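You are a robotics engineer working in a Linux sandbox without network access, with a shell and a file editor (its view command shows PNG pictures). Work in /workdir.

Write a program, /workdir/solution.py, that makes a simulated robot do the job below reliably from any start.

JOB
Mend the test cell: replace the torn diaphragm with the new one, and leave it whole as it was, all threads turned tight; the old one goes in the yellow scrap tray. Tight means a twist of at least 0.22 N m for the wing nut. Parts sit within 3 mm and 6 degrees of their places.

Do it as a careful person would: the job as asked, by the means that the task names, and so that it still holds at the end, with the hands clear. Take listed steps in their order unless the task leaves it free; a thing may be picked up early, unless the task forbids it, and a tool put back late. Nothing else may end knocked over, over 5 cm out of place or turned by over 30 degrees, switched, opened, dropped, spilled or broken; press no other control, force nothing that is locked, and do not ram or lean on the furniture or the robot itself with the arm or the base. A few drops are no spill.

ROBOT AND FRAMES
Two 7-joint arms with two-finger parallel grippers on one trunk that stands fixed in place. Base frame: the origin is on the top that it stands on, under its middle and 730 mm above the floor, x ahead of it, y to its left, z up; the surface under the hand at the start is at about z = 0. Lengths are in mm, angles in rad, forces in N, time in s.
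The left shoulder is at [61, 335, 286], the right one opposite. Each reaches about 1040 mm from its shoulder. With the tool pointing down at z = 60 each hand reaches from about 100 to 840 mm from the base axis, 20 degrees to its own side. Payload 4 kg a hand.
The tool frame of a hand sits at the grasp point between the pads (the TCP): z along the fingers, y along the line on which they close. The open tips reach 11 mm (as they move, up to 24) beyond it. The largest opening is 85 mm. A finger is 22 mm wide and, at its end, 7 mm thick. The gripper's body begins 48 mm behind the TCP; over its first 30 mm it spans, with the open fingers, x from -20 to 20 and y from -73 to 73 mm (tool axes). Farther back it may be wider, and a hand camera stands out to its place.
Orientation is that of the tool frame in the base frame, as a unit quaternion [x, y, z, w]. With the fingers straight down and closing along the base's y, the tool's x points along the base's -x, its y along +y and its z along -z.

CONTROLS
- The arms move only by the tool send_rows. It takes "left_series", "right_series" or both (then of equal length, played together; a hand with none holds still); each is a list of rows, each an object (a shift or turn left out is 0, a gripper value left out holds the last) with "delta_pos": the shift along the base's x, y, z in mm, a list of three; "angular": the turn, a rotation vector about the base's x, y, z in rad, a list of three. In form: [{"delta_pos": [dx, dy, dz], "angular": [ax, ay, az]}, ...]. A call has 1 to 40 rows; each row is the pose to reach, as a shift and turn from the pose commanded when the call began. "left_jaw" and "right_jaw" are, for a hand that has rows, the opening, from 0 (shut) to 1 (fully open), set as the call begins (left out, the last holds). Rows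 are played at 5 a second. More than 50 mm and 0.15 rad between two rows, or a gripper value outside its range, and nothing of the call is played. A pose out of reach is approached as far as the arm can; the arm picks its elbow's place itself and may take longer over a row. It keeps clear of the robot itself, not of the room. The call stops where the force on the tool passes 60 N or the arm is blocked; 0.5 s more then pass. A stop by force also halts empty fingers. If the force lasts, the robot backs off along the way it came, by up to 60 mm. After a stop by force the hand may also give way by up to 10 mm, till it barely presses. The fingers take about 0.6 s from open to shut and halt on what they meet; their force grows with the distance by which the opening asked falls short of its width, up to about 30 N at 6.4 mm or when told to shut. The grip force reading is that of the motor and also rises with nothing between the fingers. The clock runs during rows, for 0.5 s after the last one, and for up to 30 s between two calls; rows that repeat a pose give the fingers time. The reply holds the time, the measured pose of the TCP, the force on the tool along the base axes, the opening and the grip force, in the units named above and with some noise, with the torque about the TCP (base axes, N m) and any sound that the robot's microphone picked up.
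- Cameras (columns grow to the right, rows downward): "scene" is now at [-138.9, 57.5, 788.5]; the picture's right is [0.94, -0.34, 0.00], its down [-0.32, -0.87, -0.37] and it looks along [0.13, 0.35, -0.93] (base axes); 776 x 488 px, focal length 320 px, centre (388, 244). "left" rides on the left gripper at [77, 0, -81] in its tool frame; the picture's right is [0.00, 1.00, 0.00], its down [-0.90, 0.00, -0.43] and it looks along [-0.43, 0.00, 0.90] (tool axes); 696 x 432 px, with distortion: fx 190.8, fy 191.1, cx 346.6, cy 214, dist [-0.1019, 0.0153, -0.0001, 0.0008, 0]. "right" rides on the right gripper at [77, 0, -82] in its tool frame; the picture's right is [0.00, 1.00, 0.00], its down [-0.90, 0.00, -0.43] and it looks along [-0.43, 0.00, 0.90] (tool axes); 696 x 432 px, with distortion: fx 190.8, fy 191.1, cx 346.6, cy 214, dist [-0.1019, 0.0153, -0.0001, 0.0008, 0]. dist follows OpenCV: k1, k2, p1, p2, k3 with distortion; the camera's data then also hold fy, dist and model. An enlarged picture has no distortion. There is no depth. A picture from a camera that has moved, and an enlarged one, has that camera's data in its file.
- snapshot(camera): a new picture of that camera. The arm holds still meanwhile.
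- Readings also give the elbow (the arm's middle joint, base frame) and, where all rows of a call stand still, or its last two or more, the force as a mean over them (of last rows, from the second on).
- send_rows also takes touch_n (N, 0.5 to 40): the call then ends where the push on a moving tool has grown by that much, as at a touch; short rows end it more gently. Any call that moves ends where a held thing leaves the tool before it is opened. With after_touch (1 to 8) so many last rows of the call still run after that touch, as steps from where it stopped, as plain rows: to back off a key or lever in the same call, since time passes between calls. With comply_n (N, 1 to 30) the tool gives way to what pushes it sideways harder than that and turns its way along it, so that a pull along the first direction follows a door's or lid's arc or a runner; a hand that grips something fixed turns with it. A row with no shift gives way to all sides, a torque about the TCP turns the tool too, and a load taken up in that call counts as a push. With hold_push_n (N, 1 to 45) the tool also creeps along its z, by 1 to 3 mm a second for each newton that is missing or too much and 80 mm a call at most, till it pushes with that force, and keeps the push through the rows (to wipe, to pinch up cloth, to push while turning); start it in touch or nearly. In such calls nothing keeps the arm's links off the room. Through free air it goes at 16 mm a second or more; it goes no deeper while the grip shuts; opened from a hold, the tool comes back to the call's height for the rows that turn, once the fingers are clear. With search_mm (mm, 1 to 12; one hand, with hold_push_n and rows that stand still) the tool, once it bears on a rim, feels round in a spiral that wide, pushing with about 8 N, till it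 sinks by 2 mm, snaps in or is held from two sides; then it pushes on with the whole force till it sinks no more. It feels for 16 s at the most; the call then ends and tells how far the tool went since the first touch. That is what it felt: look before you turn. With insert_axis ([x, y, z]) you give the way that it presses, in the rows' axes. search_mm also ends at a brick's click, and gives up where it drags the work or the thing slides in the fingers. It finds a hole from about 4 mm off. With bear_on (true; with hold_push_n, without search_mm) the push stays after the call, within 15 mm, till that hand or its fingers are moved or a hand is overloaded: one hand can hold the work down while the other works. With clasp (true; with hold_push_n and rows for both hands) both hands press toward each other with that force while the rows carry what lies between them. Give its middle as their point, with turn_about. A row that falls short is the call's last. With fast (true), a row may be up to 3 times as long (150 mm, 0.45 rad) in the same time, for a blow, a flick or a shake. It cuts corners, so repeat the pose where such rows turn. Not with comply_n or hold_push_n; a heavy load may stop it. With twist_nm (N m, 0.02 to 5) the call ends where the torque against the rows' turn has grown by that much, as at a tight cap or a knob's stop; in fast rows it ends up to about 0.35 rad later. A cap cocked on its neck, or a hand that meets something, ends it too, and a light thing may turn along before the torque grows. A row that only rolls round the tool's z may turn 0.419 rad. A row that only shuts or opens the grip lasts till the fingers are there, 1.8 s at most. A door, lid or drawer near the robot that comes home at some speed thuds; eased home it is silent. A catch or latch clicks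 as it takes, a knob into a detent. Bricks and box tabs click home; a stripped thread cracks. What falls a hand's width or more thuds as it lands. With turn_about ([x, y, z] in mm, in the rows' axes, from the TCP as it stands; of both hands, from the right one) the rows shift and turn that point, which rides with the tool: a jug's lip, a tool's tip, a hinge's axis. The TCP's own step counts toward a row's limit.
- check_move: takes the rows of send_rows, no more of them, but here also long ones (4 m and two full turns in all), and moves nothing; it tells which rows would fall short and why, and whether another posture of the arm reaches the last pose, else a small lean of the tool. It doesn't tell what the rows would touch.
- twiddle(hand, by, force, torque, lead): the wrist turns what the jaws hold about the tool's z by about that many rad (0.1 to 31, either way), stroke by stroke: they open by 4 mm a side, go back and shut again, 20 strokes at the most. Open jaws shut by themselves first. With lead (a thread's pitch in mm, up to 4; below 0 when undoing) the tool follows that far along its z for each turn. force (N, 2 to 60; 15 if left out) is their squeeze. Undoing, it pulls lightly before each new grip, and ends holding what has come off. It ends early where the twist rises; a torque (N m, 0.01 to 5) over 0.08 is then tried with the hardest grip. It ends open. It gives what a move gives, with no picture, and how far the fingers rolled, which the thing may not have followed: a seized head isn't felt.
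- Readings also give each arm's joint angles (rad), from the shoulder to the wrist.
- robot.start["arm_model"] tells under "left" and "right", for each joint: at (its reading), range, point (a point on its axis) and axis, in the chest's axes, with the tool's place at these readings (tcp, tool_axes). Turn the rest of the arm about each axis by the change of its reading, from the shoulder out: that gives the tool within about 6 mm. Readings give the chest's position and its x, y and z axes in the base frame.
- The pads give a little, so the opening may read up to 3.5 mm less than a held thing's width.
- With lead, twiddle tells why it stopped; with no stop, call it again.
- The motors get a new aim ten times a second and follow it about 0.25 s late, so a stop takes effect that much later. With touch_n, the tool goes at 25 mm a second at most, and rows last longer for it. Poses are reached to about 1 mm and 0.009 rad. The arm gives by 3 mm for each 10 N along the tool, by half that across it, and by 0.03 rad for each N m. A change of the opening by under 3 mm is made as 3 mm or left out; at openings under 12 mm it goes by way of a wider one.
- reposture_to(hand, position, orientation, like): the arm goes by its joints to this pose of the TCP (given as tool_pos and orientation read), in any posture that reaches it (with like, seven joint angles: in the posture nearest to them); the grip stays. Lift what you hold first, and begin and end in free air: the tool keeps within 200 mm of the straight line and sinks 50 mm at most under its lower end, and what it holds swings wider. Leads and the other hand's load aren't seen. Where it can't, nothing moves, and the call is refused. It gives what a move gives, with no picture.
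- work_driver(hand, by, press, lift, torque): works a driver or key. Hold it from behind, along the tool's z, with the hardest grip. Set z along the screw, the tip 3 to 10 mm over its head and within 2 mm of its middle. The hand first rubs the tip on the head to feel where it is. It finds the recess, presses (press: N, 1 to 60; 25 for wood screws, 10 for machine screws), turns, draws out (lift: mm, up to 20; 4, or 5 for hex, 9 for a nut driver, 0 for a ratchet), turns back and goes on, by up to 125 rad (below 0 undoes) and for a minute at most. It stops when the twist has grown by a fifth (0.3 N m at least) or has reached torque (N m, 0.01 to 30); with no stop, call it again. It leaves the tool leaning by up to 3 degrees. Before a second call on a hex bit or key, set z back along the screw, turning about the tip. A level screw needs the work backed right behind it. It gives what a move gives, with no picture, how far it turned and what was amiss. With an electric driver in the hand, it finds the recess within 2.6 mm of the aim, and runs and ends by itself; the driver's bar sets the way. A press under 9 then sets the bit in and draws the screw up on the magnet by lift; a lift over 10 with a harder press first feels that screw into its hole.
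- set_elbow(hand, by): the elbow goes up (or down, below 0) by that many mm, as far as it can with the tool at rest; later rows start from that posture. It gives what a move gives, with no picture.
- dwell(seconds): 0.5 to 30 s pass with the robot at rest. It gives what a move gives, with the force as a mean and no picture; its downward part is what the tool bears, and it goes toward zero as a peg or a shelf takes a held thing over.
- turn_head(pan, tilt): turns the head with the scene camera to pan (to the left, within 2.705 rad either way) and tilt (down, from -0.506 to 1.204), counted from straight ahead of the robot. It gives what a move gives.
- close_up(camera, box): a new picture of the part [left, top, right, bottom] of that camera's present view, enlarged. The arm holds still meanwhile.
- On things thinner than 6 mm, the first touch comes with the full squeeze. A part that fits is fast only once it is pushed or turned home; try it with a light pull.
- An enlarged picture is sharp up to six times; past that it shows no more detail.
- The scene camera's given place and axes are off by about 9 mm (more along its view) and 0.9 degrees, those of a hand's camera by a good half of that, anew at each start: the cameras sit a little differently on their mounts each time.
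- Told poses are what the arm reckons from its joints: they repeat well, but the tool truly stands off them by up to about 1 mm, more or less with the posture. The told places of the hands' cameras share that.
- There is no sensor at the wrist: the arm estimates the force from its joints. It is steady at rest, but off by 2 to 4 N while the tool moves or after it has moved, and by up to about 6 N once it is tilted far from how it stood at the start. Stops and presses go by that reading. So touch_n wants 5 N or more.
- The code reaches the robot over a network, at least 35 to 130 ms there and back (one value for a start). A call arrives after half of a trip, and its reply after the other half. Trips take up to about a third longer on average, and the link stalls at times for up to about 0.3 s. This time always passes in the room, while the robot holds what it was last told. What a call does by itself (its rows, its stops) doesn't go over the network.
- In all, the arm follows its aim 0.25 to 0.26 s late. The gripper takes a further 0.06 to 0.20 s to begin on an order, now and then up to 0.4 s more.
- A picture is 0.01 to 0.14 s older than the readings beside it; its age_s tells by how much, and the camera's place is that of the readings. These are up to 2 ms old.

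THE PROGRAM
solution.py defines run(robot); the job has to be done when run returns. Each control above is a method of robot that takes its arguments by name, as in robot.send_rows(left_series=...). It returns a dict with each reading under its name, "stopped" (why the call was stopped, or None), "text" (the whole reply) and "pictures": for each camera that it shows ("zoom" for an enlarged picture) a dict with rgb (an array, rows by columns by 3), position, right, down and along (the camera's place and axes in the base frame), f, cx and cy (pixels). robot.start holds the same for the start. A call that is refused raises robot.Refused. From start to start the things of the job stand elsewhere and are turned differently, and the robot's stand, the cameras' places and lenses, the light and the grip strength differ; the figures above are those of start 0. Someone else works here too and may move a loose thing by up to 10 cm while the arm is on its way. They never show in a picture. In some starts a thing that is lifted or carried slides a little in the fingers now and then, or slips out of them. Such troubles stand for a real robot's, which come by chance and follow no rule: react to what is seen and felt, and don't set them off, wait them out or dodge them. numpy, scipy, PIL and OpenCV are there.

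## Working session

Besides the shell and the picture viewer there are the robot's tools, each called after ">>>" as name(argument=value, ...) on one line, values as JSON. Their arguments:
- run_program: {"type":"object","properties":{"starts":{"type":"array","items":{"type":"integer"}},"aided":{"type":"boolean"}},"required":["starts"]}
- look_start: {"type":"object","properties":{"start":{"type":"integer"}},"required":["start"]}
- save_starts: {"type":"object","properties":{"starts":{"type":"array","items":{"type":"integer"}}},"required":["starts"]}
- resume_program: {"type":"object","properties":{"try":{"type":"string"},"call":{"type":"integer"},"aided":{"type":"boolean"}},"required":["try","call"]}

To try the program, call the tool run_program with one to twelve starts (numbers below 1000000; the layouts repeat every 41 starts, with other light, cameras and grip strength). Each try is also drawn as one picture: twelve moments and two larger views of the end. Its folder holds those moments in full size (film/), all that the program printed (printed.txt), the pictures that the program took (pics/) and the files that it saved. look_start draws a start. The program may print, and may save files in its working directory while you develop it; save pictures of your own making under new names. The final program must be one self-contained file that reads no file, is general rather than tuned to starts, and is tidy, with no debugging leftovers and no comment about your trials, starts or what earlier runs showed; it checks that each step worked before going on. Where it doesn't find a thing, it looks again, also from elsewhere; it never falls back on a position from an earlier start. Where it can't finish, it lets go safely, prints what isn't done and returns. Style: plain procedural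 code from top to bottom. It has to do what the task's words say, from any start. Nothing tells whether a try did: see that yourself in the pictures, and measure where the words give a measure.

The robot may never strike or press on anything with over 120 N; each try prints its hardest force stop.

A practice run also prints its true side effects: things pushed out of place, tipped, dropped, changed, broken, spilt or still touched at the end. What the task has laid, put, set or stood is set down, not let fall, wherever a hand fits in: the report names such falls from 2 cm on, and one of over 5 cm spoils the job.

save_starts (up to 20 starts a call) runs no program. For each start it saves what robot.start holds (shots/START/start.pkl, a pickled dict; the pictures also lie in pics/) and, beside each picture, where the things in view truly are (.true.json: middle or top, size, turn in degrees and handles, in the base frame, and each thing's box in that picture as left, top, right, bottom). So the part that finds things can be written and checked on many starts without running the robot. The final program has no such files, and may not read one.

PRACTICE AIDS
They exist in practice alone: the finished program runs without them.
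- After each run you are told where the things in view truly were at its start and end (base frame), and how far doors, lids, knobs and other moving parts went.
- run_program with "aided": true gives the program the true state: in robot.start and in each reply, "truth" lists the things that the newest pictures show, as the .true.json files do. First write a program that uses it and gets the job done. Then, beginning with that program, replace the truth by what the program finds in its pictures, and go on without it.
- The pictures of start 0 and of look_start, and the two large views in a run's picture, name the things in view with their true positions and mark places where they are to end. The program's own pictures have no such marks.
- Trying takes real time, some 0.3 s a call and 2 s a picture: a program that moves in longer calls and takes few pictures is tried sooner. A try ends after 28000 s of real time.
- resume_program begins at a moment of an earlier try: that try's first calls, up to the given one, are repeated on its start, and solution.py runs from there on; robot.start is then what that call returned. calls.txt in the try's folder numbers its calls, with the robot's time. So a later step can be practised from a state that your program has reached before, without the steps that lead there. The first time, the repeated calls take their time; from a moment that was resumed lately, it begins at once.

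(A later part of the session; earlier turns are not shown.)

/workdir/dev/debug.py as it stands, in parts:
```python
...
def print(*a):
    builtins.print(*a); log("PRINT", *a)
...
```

View /workdir/pics/m1.png

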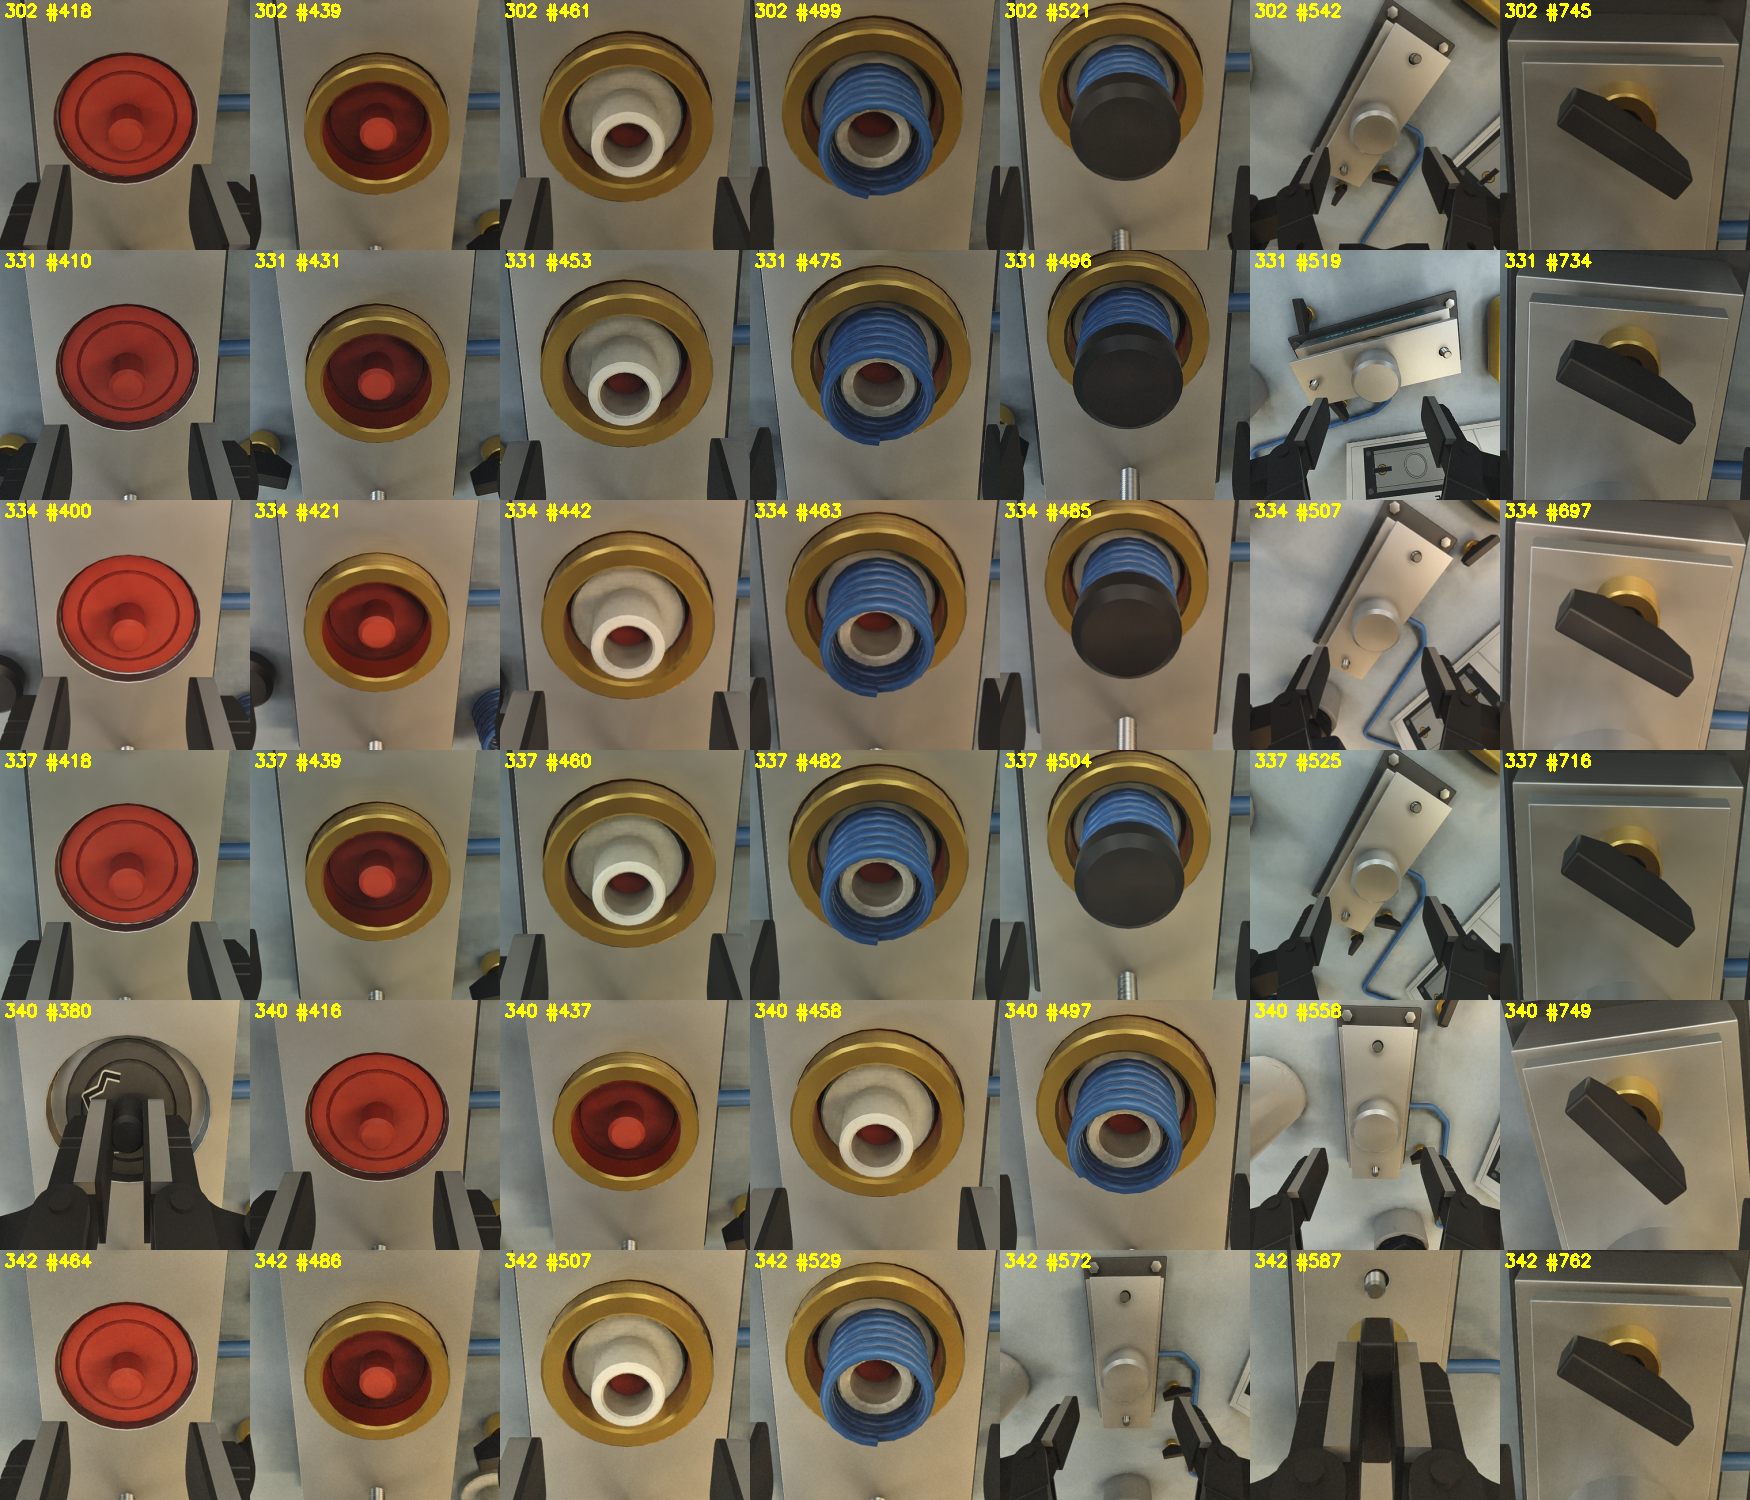

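View /workdir/pics/m2.png

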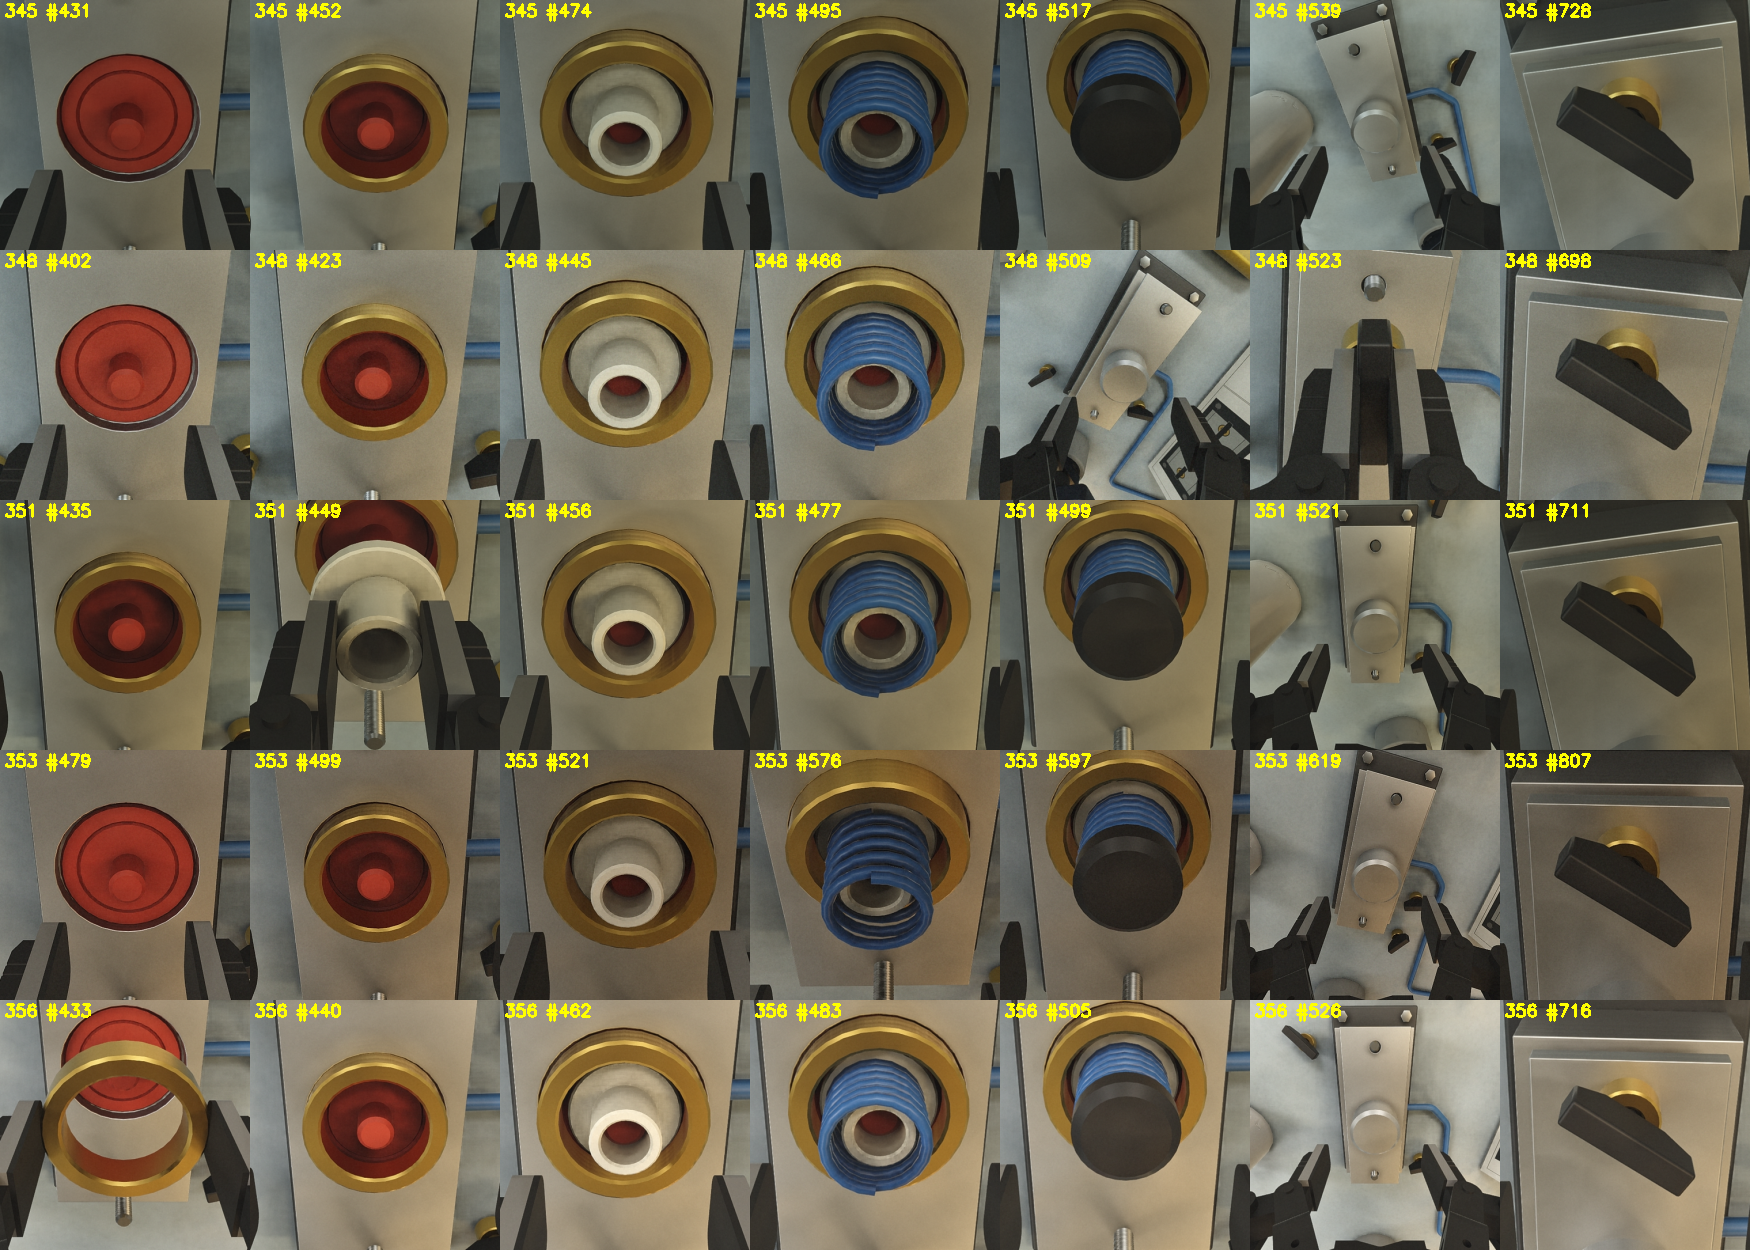

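```bash
cd /workdir; python3 - <<'E'
import glob,re,cv2,numpy as np
d='runs/059_start329/pics/'
fs=sorted(glob.glob(d+'*.png'),key=lambda p:int(re.findall(r'/(\d+)_',p)[-1]))
fs=[f for f in fs if 670<=int(re.findall(r'/(\d+)_',f)[-1])<=775]
print([f.split('/')[-1] for f in fs])
ims=[]
for f in fs[:24]:
    im=cv2.imread(f); h,w=im.shape[:2]
    s=min(300/w,240/h); im=cv2.resize(im,(int(w*s),int(h*s)),interpolation=cv2.INTER_AREA)
    c=np.zeros((240,300,3),np.uint8); c[:im.shape[0],:im.shape[1]]=im
    cv2.putText(c,f.split('/')[-1][:-4],(4,16),0,0.55,(0,255,255),2); ims.append(c)
ims+=[np.zeros((240,300,3),np.uint8)]*(24-len(ims))
cv2.imwrite('pics/m3.png',np.vstack([np.hstack(ims[i:i+6]) for i in range(0,24,6)]))
E
cat src/k_job.py src/i_handle.py
```

```text
['684_right.png', '685_zoom.png', '686_zoom.png', '687_zoom.png', '692_zoom.png', '697_zoom.png', '701_zoom.png', '710_zoom.png', '715_zoom.png', '719_right.png', '720_zoom.png', '721_zoom.png', '722_zoom.png', '724_zoom.png', '734_zoom.png', '739_zoom.png', '744_zoom.png', '748_zoom.png', '756_zoom.png', '761_zoom.png', '766_right.png', '767_zoom.png', '770_right.png', '771_zoom.png', '774_right.png', '775_zoom.png']
# ----------------------------------------------------------------- the job

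def open_cell(job):
    job["strokes"] = {name: plan_stroke(job, name) for name in NUTS}
    allot_parking(job)
    for name in NUTS:
        unscrew(job, name)
        carry(job, name, parking)
    for name in STACK:
        carry(job, name, parking)


def scrap_torn(job):
    things = job["things"]
    for _ in range(3):
        carry(job, "torn diaphragm", in_tray)
        tray_has_moved(job)
        x, y, _ = apply(inverse(things["tray"]["pose"]), things["torn diaphragm"]["pose"][:3, 3])
        if abs(x) < 60 and abs(y) < 50:
            return
    raise Trouble("the torn diaphragm doesn't lie in the tray")


def fit_new(job):
    carry(job, "new diaphragm", seat)


def close_cell(job):
    for name in reversed(STACK):
        carry(job, name, seat)


def fit_nuts(job):
    """Runs one nut just home, so that the cover stays level, and then the other."""
    one, other = reversed(NUTS)
    for name, height in ((one, PARTS[one]["seat"] - 0.3), (other, 0.0)):
        start_thread(job, name)
        run_down(job, name, height)


def tighten_nuts(job):
    """Goes over both nuts till they stay tight.

    Where one works back, the other goes first and takes up the slack, which levels the cover."""
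    names = list(reversed(NUTS))
    for _ in range(5):
        for name in names:
            reach_nut(job, name)
            run_down(job, name)
        order(job, "dwell", seconds=8)
        back = {name: view_nut(job, name) for name in reversed(names)}
        if max(back.values()) < SPRING_BACK:
            return
        names.sort(key=back.get)
    raise Trouble("the wing nuts don't stay tight")


def clear_away(job):
    """Sets down what is still held, lets go and lifts the hand away."""
    park_held(job)
    for _ in range(8):
        if not job["held"] or stance_now(job)[2] < 25 or press_down(job, 20, 8):
            break
    job["held"] = None
    send(job, STILL * 3, reading(job, "opening") + 20)
    rise(job, 220)


def run(robot):
    start = robot.start
    job = {"robot": robot, "readings": dict(start), "hand": "right", "mount": np.eye(4), "things": {},
           "held": None, "lots": {},
           "bases": {hand: np.array([*start["arm_model"][hand]["point"][0][:2], 0.0]) for hand in SIDES}}
    steps = [("find the things", survey), ("open the cell", open_cell),
             ("put the torn diaphragm in the tray", scrap_torn), ("fit the new diaphragm", fit_new),
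             ("put the cell together", close_cell), ("put the wing nuts on", fit_nuts),
             ("tighten the wing nuts", tighten_nuts)]
    try:
        while steps:
            steps[0][1](job)
            steps.pop(0)
        print("The test cell is mended and the torn diaphragm lies in the tray.")
    except (Trouble, robot.Refused) as trouble:
        print(f"Stopped: {trouble}. Not done: {'; '.join(what for what, _ in steps)}.")
    try:
        clear_away(job)
    except (Trouble, robot.Refused) as trouble:
        print(f"The hand could not be cleared away: {trouble}.")
# ------------------------------------------------------- finding and moving

LOOSE = [2, 2, 2, 0.15, 0.15, 0.15]
CLOSING_IN = (1.5, 1, 0.6, 0.4, 0.3, 0.25)


def middle_of(job, name):
    thing = job["things"][name]
    corners = corners_of(thing["solids"])
    return apply(thing["pose"], corners[:, 2].max() / 2 * UP), np.linalg.norm(corners[:, :2], axis=1).max()


def neighbours(job, name):
    """The things that may hide some of a part, as (solids, pose)."""
    place = job["things"][name]["pose"][:3, 3]
    return [(thing["solids"], thing["pose"]) for other, thing in job["things"].items()
            if other != name and apart(thing["pose"][:3, 3], place) < 190]


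def tumbled(name, place):
    """The poses in which a part may lean or lie on a place."""
    poses = []
    for tilt, yaw in itertools.product(PARTS[name]["tilts"], range(0, 360, 15)):
        pose = standing(place, yaw * DEG) @ pose_of(turn=(tilt * DEG, 0, 0) if tilt > 0 else (0, tilt * DEG, 0))
        corners = apply(pose, corners_of(PARTS[name]["solids"]))
        poses.append(shifted(pose, place - (*corners[:, :2].mean(0), corners[:, 2].min())))
    return poses


def propped(poses):
    """Each of the cover's poses, also with one end or both resting on something, and on a long edge."""
    ways = [*itertools.product((0, 16, 32), (0,), (-16, -8, 0, 8, 16)), (30, 105, 0), (30, -105, 0)]
    return [shifted(pose @ pose_of(turn=(roll * DEG, pitch * DEG, 0)), height * UP)
            for pose in poses for height, roll, pitch in ways]


def cap_shows(job, view):
    """Whether the spring cap is in plain view in the cell, whose body else looks much like the cover."""
    quality = best_fit(view, CAP, [seat_of(job, "spring cap")], [], [2, 2, 0, 0, 0, 0], (3, 2, *CLOSING_IN))[1]
    return quality > GOOD_FIT


def locate(job, name, reach=9.0, fallen=False):
    """Measures a part within reach of where it is thought to be; gives how well it fits, or nought if it is gone."""
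    thing, others, period = job["things"][name], neighbours(job, name), PARTS[name]["period"]
    middle, radius = middle_of(job, name)
    view = take_view(job, middle, radius + reach + 12)

    def fit(poses, spread, coarse=max(0.75, reach / 22), gap=1.5):
        rough = search(view, thing["solids"], poses, others, grid(reach, coarse), coarse, count=3, gap=gap)
        reaches = (*np.arange(1.35 * coarse, 1, -0.5), *CLOSING_IN[1:])
        return best_fit(view, thing["solids"], rough, others, spread, reaches)

    span, step = (1.2 * reach * DEG, 3 * DEG) if name == "cover" else (period / 2, period / 15)
    turned = [thing["pose"] @ standing((0, 0, 0), yaw) for yaw in (np.arange(-span, span, step) if period else [0.0])]
    if tilt_of(thing["pose"]) > ASKEW:
        pose, quality = fit(turned if name == "spring" else [thing["pose"]], LOOSE)
    else:
        pose, quality = fit(turned, [2, 2, 0, 0, 0, 0.1 * bool(period)])
    if fallen:
        other_pose, other_quality = (fit(propped(turned), 4 * np.array(LOOSE), 3.0, 4.0) if name == "cover"
                                     else fit(turned + tumbled(name, thing["pose"][:3, 3]), LOOSE))
        if other_quality > quality + 0.06:
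            pose, quality = other_pose, other_quality
    elif pose is not None and on_cell(job, middle) and name not in NUTS:
        other_pose, other_quality = best_fit(view, thing["solids"], [pose], others, LOOSE, CLOSING_IN)
        if other_quality > quality + 0.1 and tilt_of(other_pose) > 2.5 * ASKEW:
            pose, quality = other_pose, other_quality
    twins = [at[:3, 3] for solids, at in others if solids is thing["solids"]]
    if quality < GOOD_FIT or any(apart(twin, pose[:3, 3]) < 12 for twin in twins):
        return 0.0
    if fallen and name == "cover" and on_cell(job, pose[:3, 3]) and cap_shows(job, view):
        return 0.0
    thing["pose"] = pose
    return quality


def strays(job, name, view):
    """Poses for a lost part, the way round that it was, at what a view shows of unknown things on bare ground."""
    places, yaw = job["places"], yaw_of(job["things"][name]["pose"])
    shown = past_the_robot(view, places, columns(job)) & (job["ground"] == 0)
    for other, thing in job["things"].items():
        if other != name:
            shown &= cv2.dilate(footprint(places, thing["solids"], thing["pose"], view["pose"][:3, 3]), disc(4)) == 0
    return [standing(pose[:3, 3], yaw + wrap(yaw_of(pose) - yaw, TURN / 2))
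            for pose in blobs(view, places, shown, PARTS[name]["solids"])]


def whereabouts(job, name):
    """Yields the pose that a part was left in, unless it is lost, and then those at which the lookouts show it."""
    thing = job["things"][name]
    if not thing.pop("lost", False):
        yield thing["pose"]
    last = thing["pose"] if tilt_of(thing["pose"]) < ASKEW else fallen_pose(job, name, thing["pose"])
    for view in lookouts(job, last[:3, 3]):
        seen, near = [], [pose for pose in strays(job, name, view) if apart(pose[:3, 3], last[:3, 3]) < 200]
        for thing["pose"] in [last] + near[:4]:
            seen.append((locate(job, name, 45 if name == "cover" else 30, fallen=True), thing["pose"]))
        thing["pose"] = last
        yield from (pose for quality, pose in sorted(seen, key=lambda pair: -pair[0]) if quality)


def over_cell(job, name):
    """Brings the hand back over the middle of the cell, and the arm into its best posture.

    The hand rolls after, on or before the way, whichever keeps it clear."""
    now, place, ways = stance_now(job), job["things"]["cell"]["pose"][:3, 3], []
    goal = hover(job, name, np.r_[place, easy_azimuth(job, place), now[4] if job["held"] else 0])
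    least = goal[2] if job["held"] else goal[2] - PARTS[name]["grip"] + tip_of(0)
    for height in (max(least, now[2]), LOOKOUT):
        start, end = at_height(now, height), at_height(goal, height)
        ways += [[start, corner, end] for corner in (np.r_[end[:3], now[3], end[4]], end, np.r_[start[:3], end[3:]])]
    ways.sort(key=lambda way: not passable(job, [job["ground"]] * 2, hand_points(85), way))
    way = next((way for way in ways if reachable(job, way)), None)
    if way and all(arrived(job, stance) or glide(job, stance) for stance in way):
        swing_elbow_out(job)


def come_over(job, name, goals_of):
    """Brings the open hand over a part and sees it there; gives the stance that takes it, and if it is a makeshift."""
    thing = job["things"][name]
    if abs(elbow_astray(job)) > ELBOW_PLAY:
        over_cell(job, name)
    for thing["pose"] in itertools.islice(whereabouts(job, name), 10):
        for _ in range(3):
            plan = plan_fetching(job, name, goals_of)
            if plan is None:
                thing.setdefault("awkward", [])
                over_cell(job, name)
                plan = plan_fetching(job, name, goals_of)
            if not (plan and travel(job, hover(job, name, plan[0]), thing["opening"]) and locate(job, name)):
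                break
            planned, makeshift = plan
            azimuth = min(grip_azimuths(job, name), key=lambda angle: abs(angle - planned[3]))
            stance = grip_stance(job, name, azimuth, planned[4])
            if apart(stance, planned) < 4 and abs(azimuth - planned[3]) < 0.2:
                return stance, makeshift
    raise Trouble(f"the {name} was not found within reach")


def view_in_hand(job, name):
    middle, radius = middle_of(job, name)
    return take_view(job, middle, min(radius, 40) + 14)


def note_grip(job, name):
    """Notes how a part sits between the jaws that have just shut on it, and how it looks there."""
    thing, tool = job["things"][name], tool_pose(job)
    thing["pose"] = shifted(thing["pose"], -apply(inverse(tool), thing["pose"][:3, 3])[1] * tool[:3, 1])
    view = view_in_hand(job, name)
    points, runs = seen_edges(view, thing["solids"], thing["pose"], neighbours(job, name), 1.0)
    pixels, normals = edges_in_picture(view, thing["pose"], points, runs)
    telling = np.abs((normals * unit(project(view, apply(thing["pose"], points) - UP) - pixels)).sum(1)) > 0.7
    job["held"] = {"name": name, "pose": inverse(tool) @ thing["pose"], "opening": reading(job, "opening"),
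                   "edges": (points[telling], runs[telling])}
    if telling.any():
        job["held"]["look"] = edge_profiles(view, thing["pose"], *job["held"]["edges"])


def measure_sag(job, view):
    """Sees how far the held part has slid down in the fingers."""
    held = job["held"]
    if "look" not in held:
        return
    pose, sags = tool_pose(job) @ held["pose"], np.arange(-2, 14, 0.25)
    likeness = np.array([edge_profiles(view, shifted(pose, -sag * UP), *held["edges"]) @ held["look"] for sag in sags])
    if likeness.max() > max(0.35, likeness[sags < 1.5].max() + 0.2):
        held["pose"] = inverse(tool_pose(job)) @ shifted(pose, -sags[likeness.argmax()] * UP)


def measure_twist(job, view):
    """Sees how far the held cover has turned about its round boss; gives that angle."""
    pose = tool_pose(job) @ job["held"]["pose"]
    turned = [pose @ standing((0, 0, 0), yaw) for yaw in np.arange(-15, 16) * DEG]
    rough = search(view, COVER, turned, [], np.zeros((1, 3)), 1.0, count=3, gap=1.5)
    seen, quality = best_fit(view, COVER, rough, [], [1, 1, 1, 0.01, 0.01, 0.05], CLOSING_IN)
    twist = yaw_of(inverse(pose) @ seen) if quality > GOOD_FIT else 0.0
    if abs(twist) < 0.8 * DEG:
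        return 0.0
    job["held"]["pose"] = job["held"]["pose"] @ standing((0, 0, 0), twist)
    return twist


def pick(job, name, goals_of):
    """Takes a part and lifts it clear; tells whether the hand then holds it fit for its goals."""
    thing = job["things"][name]
    stance, makeshift = come_over(job, name, goals_of)
    thing.setdefault("first seen", thing["pose"][:3, 3])
    if makeshift and tilt_of(thing["pose"]) < ASKEW:
        thing["awkward"] = thing.get("awkward", []) + [thing["pose"][:3, 3]]
    if feel_down(job, stance, (30, 20, 0)) or (makeshift and arrived(job, stance, 6)):
        send(job, STILL * 3, 0)
    if -4.5 < reading(job, "opening") - thing["width"] < 2.5 + 3 * makeshift:
        note_grip(job, name)
    else:
        send(job, STILL * 2, thing["opening"])
        thing["lost"] = True
    rise(job, hover(job, name, stance)[2])
    if makeshift:
        park_held(job)
        if job["held"]:
            raise Trouble(f"there is no room to stand the {name} anew")
    return job["held"] is not None


def lower_onto(job, goal, azimuth):
    """Feels the held part down onto a goal, if need be at spots round it; tells whether it got all the way."""
    held, snug = job["held"], goal["slack"] == SNUG
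    rings = ((0, 1), (0.8, 6), (1.7, 8)) if snug else ((0, 1),)
    for shift in [radius * heading(azimuth + i * TURN / count) for radius, count in rings for i in range(count)]:
        view = view_in_hand(job, held["name"])
        measure_sag(job, view)
        if held["name"] == "cover":
            azimuth -= measure_twist(job, view)
        points = load_points(job, held["name"], held["pose"])
        stance = placing_stance(held["pose"], points, goal["pose"][:3, 3] + shift, azimuth)
        ready = at_height(stance, stance[2] + goal["entry"] + 6)
        if not feel_down(job, ready, (14, 7, 0)):
            return False
        for force, most in ((6, 1.6), (14 if shift.any() else 10, 1.6 if snug else 8)):
            press_down(job, stance[2] - 6, force)
            gap = stance_now(job)[2] - stance[2]
            if not job["held"] or gap < most:
                return job["held"] is not None and (gap > -3 or not snug)
        rise(job, ready[2] + 14)
        if not job["held"]:
            break
    return False


def tray_has_moved(job):
    """Looks once more where the tray stands."""
    before = job["things"]["tray"]["pose"][:3, 3]
    find_by_colour(job, "tray", [take_view(job)], before)
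    return apart(job["things"]["tray"]["pose"][:3, 3], before) > 10


def bring(job, name, goals_of):
    """Carries the held part to one of its goals and down onto it, still gripped; gives that goal."""
    goals, stuck = goals_of(job, name), False
    for _ in range(6):
        if not (job["held"] and goals):
            break
        plan = plan_placing(job, name, skyline(job, name), job["held"]["pose"], stance_now(job), goals)
        if plan is None and stuck:
            break
        stuck = plan is None
        if stuck:
            over_cell(job, name)
            continue
        goal, above = plan[0], hover(job, name, plan[1])
        there = travel(job, above)
        if there and goals_of is in_tray:
            if tray_has_moved(job):
                goals = goals_of(job, name)
                continue
            there = arrived(job, above) or travel(job, above)
        if there and job["held"] and lower_onto(job, goal, above[3]):
            return goal
        rise(job, above[2])
        goals = [other for other in goals if apart(other["pose"][:3, 3], goal["pose"][:3, 3]) > 12]
    return None


def release(job, name, goal):
    """Lets a part go on its goal and draws the hand up; tells whether the part is then seen there, and level."""
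    thing, stance = job["things"][name], stance_now(job)
    job["held"] = None
    send(job, STILL * 3, thing["opening"])
    thing["lost"] = tilt_of(thing["pose"]) > TOPPLED
    thing["pose"] = standing((*thing["pose"][:2, 3], goal["pose"][2, 3]), yaw_of(thing["pose"]))
    rise(job, hover(job, name, stance)[2])
    return (locate(job, name) > 0 and tilt_of(thing["pose"]) < ASKEW
            and apart(thing["pose"][:3, 3], goal["pose"][:3, 3]) < goal["slack"])


def park_held(job):
    """Sets whatever is held down on the bench."""
    if job["held"]:
        name = job["held"]["name"]
        goal = bring(job, name, parking)
        if goal:
            release(job, name, goal)


def carry(job, name, goals_of):
    """Moves a part onto one of its goals.

    If it drops on the cell on the way to its seat, it is taken off, and the part under it is set in anew."""
    for _ in range(6):
        job["jolted"] = False
        if job["held"] or pick(job, name, goals_of):
            goal = bring(job, name, goals_of)
            if goal and release(job, name, goal):
                return
            park_held(job)
        if job["jolted"] and goals_of is seat and name in STACK:
            carry(job, name, parking)
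            carry(job, (STACK + ["new diaphragm"])[STACK.index(name) + 1], seat)
    raise Trouble(f"the {name} could not be set in place")
```

View /workdir/pics/m3.png

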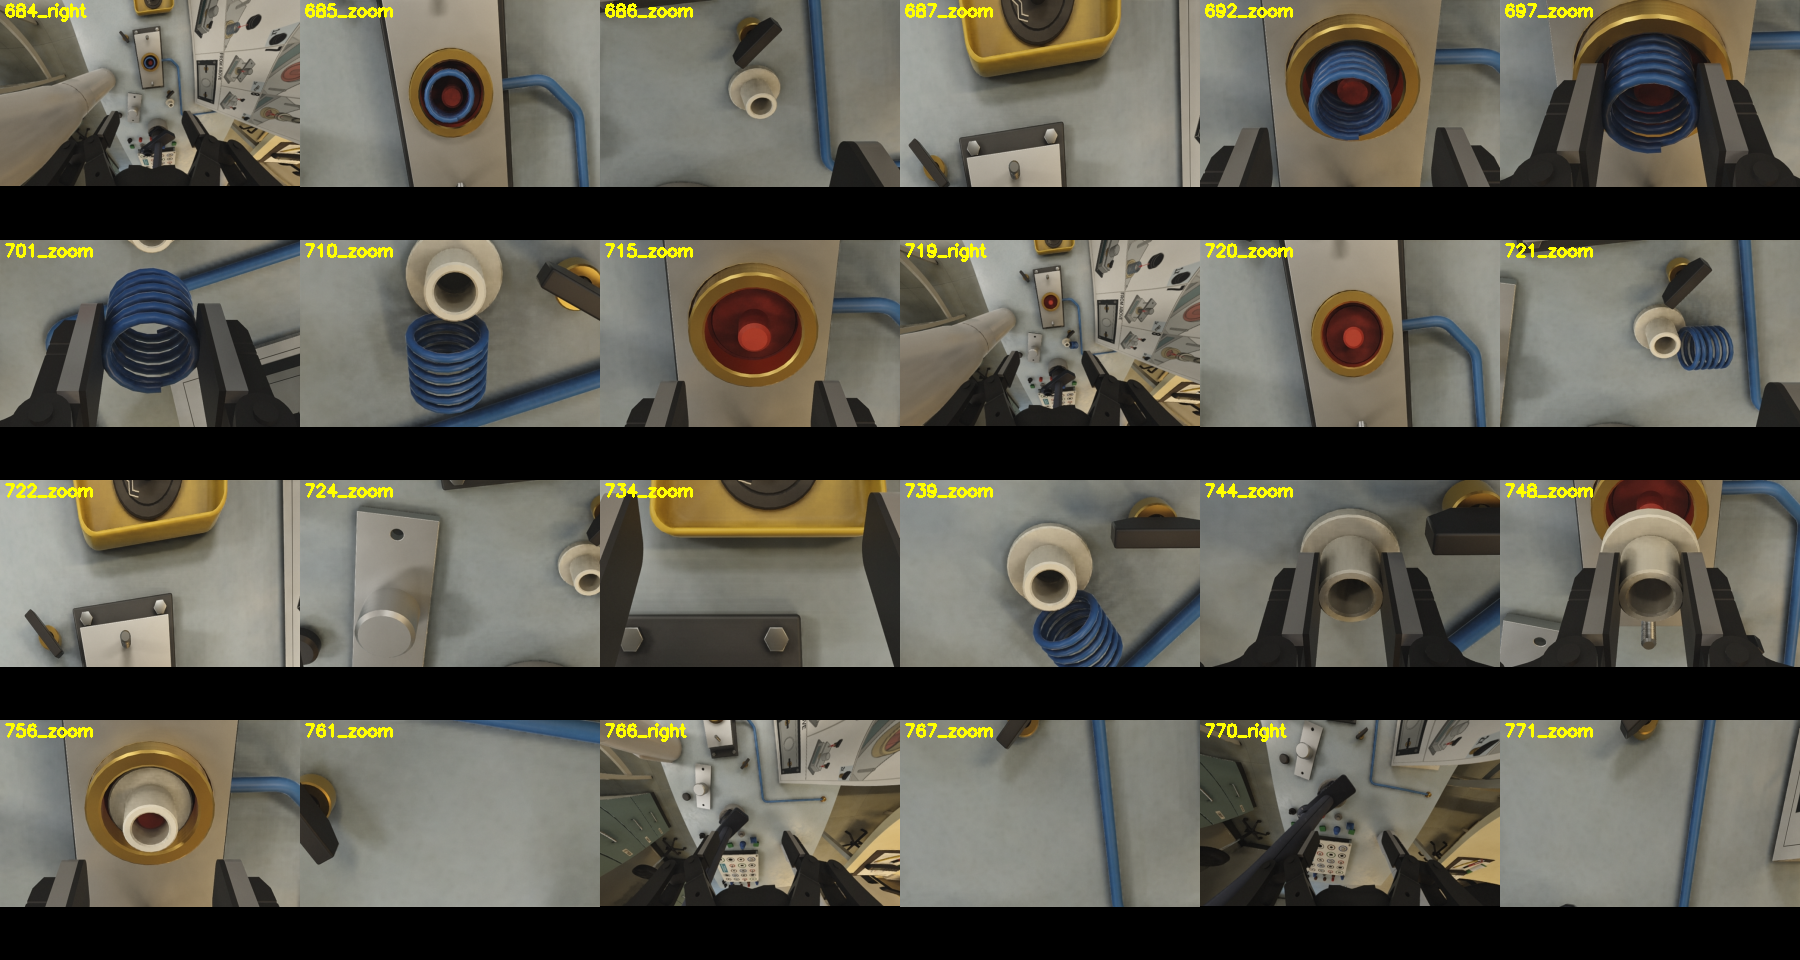

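```bash
cd /workdir; python3 - <<'E'
import glob,re,cv2,numpy as np
rows=[]
for s,a,b in ((340,497,558),(342,529,572),(348,466,509),(353,521,597)):
    d='runs/059_start%d/pics/'%s
    n=lambda p:int(re.findall(r'/(\d+)_',p)[-1])
    fs=[f for f in sorted(glob.glob(d+'*_zoom.png'),key=n) if a<n(f)<=b][:16]
    ims=[]
    for f in fs:
        im=cv2.imread(f); h,w=im.shape[:2]
        im=cv2.resize(im[:, (w-h)//2:(w+h)//2] if w>h else im,(200,200),interpolation=cv2.INTER_AREA)
        cv2.putText(im,'%d #%d'%(s,n(f)),(4,16),0,0.55,(0,255,255),2); ims.append(im)
    ims+=[np.zeros((200,200,3),np.uint8)]*(16-len(ims))
    rows+= [np.hstack(ims[:8]),np.hstack(ims[8:])]
cv2.imwrite('pics/m4.png',np.vstack(rows))
E
```

```text
(no output)
```

View /workdir/pics/m4.png

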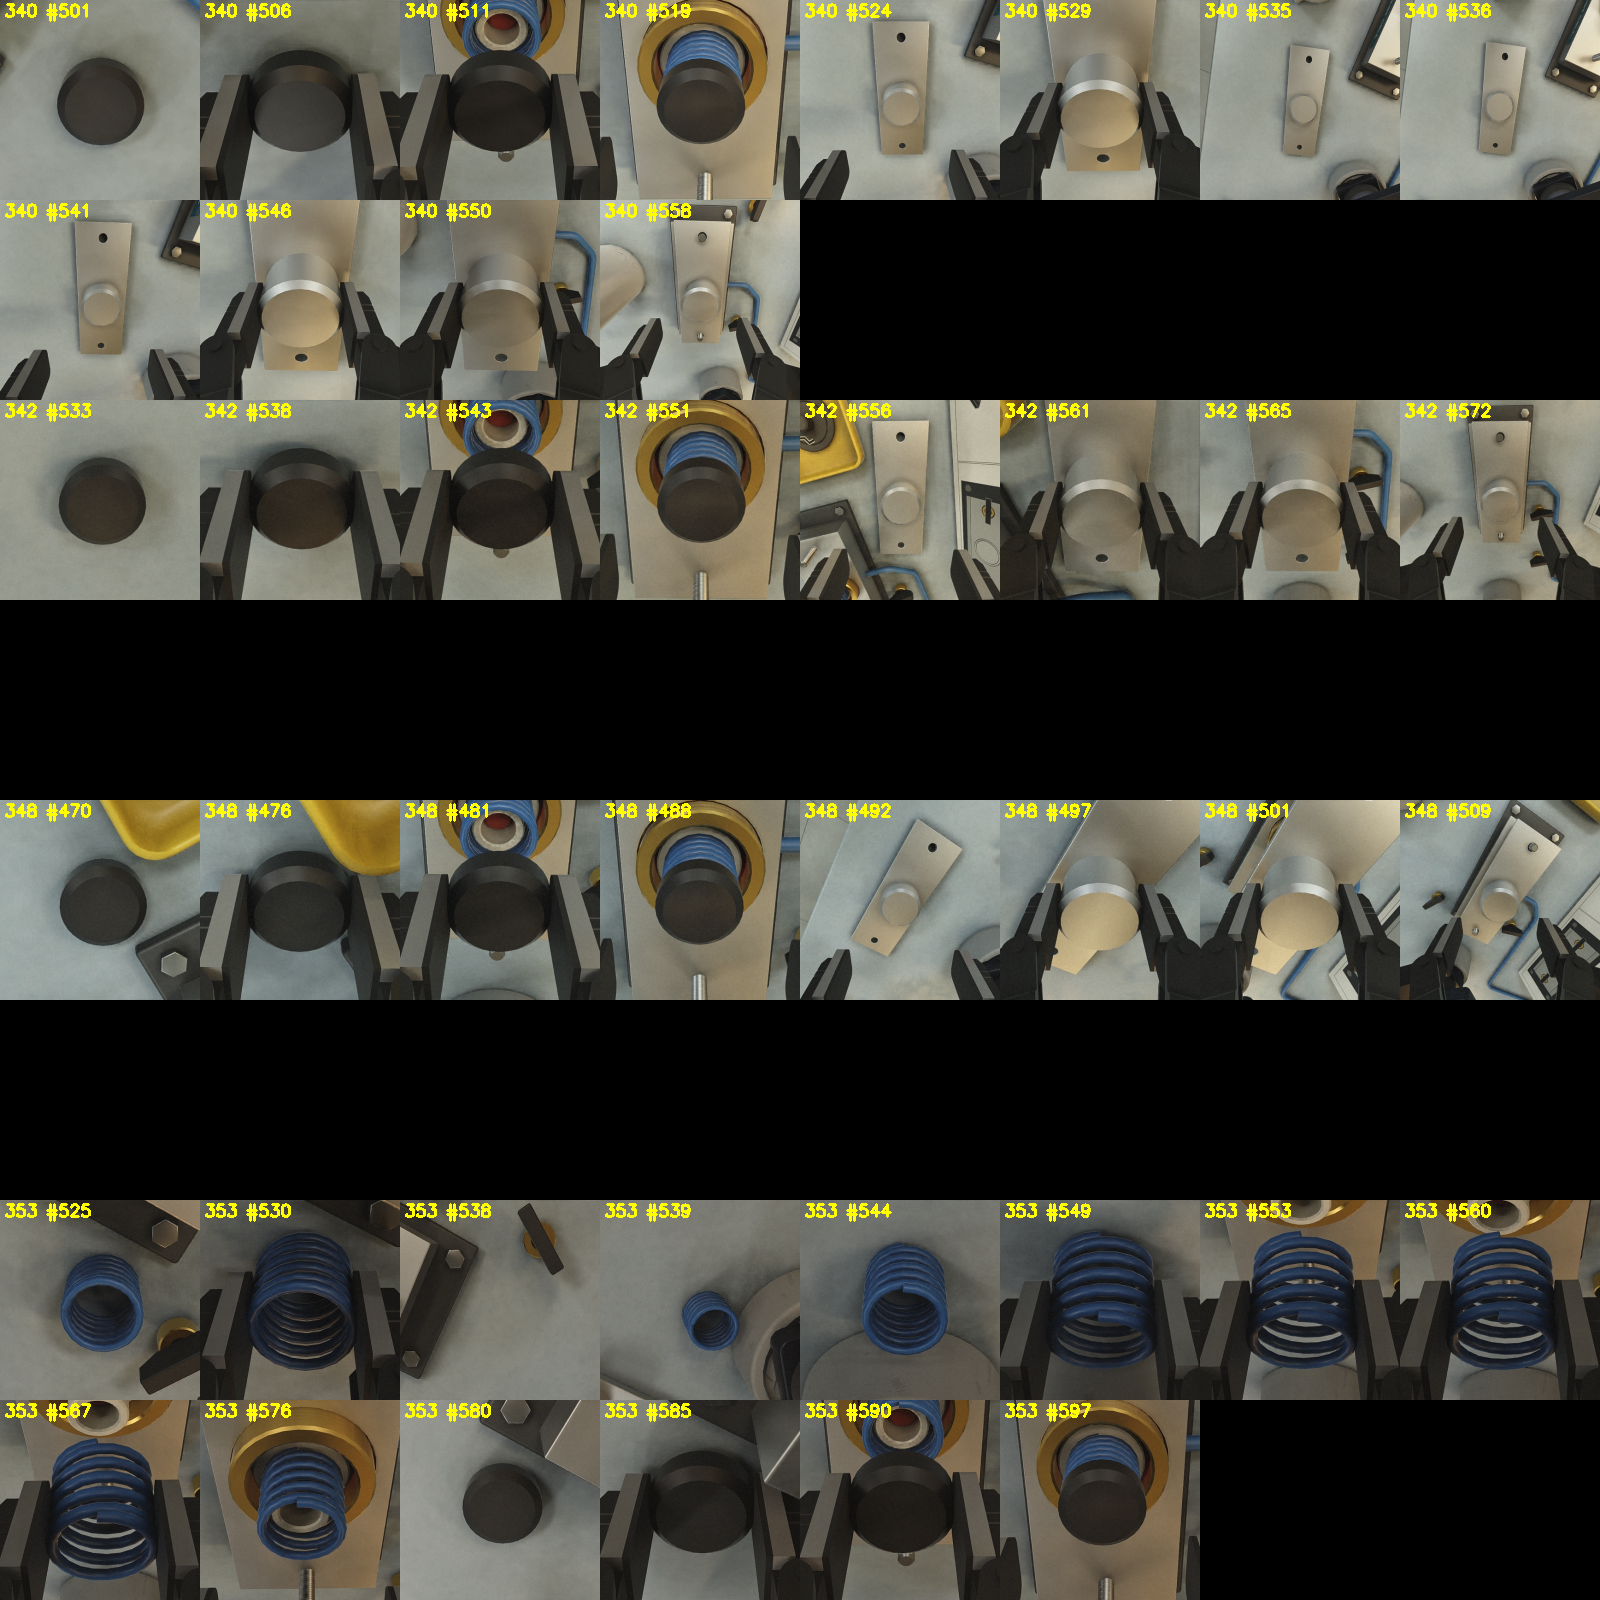

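```bash
cd /workdir; python3 - <<'E'
import glob,re,cv2,numpy as np
d='runs/059_start329/pics/'
n=lambda p:int(re.findall(r'/(\d+)_',p)[-1])
fs=sorted(glob.glob(d+'*_zoom.png'),key=n)
fs=[f for f in fs if 270<=n(f)<=690]
print(len(fs),[n(f) for f in fs])
ims=[]
for f in fs[:88]:
    im=cv2.imread(f); h,w=im.shape[:2]
    im=cv2.resize(im[:, (w-h)//2:(w+h)//2] if w>h else im,(170,170),interpolation=cv2.INTER_AREA)
    cv2.putText(im,'#%d'%n(f),(4,16),0,0.55,(0,255,255),2); ims.append(im)
ims+=[np.zeros((170,170,3),np.uint8)]*(88-len(ims))
cv2.imwrite('pics/m3.png',np.vstack([np.hstack(ims[i:i+11]) for i in range(0,88,11)]))
E
```

```text
69 [273, 280, 286, 291, 296, 303, 307, 313, 317, 324, 329, 334, 339, 346, 350, 355, 359, 367, 373, 378, 383, 391, 398, 403, 407, 414, 418, 423, 428, 435, 440, 445, 449, 456, 461, 467, 471, 478, 485, 493, 500, 507, 514, 522, 529, 536, 543, 551, 558, 565, 572, 583, 591, 595, 600, 604, 611, 619, 626, 633, 640, 648, 656, 660, 665, 669, 685, 686, 687]
```

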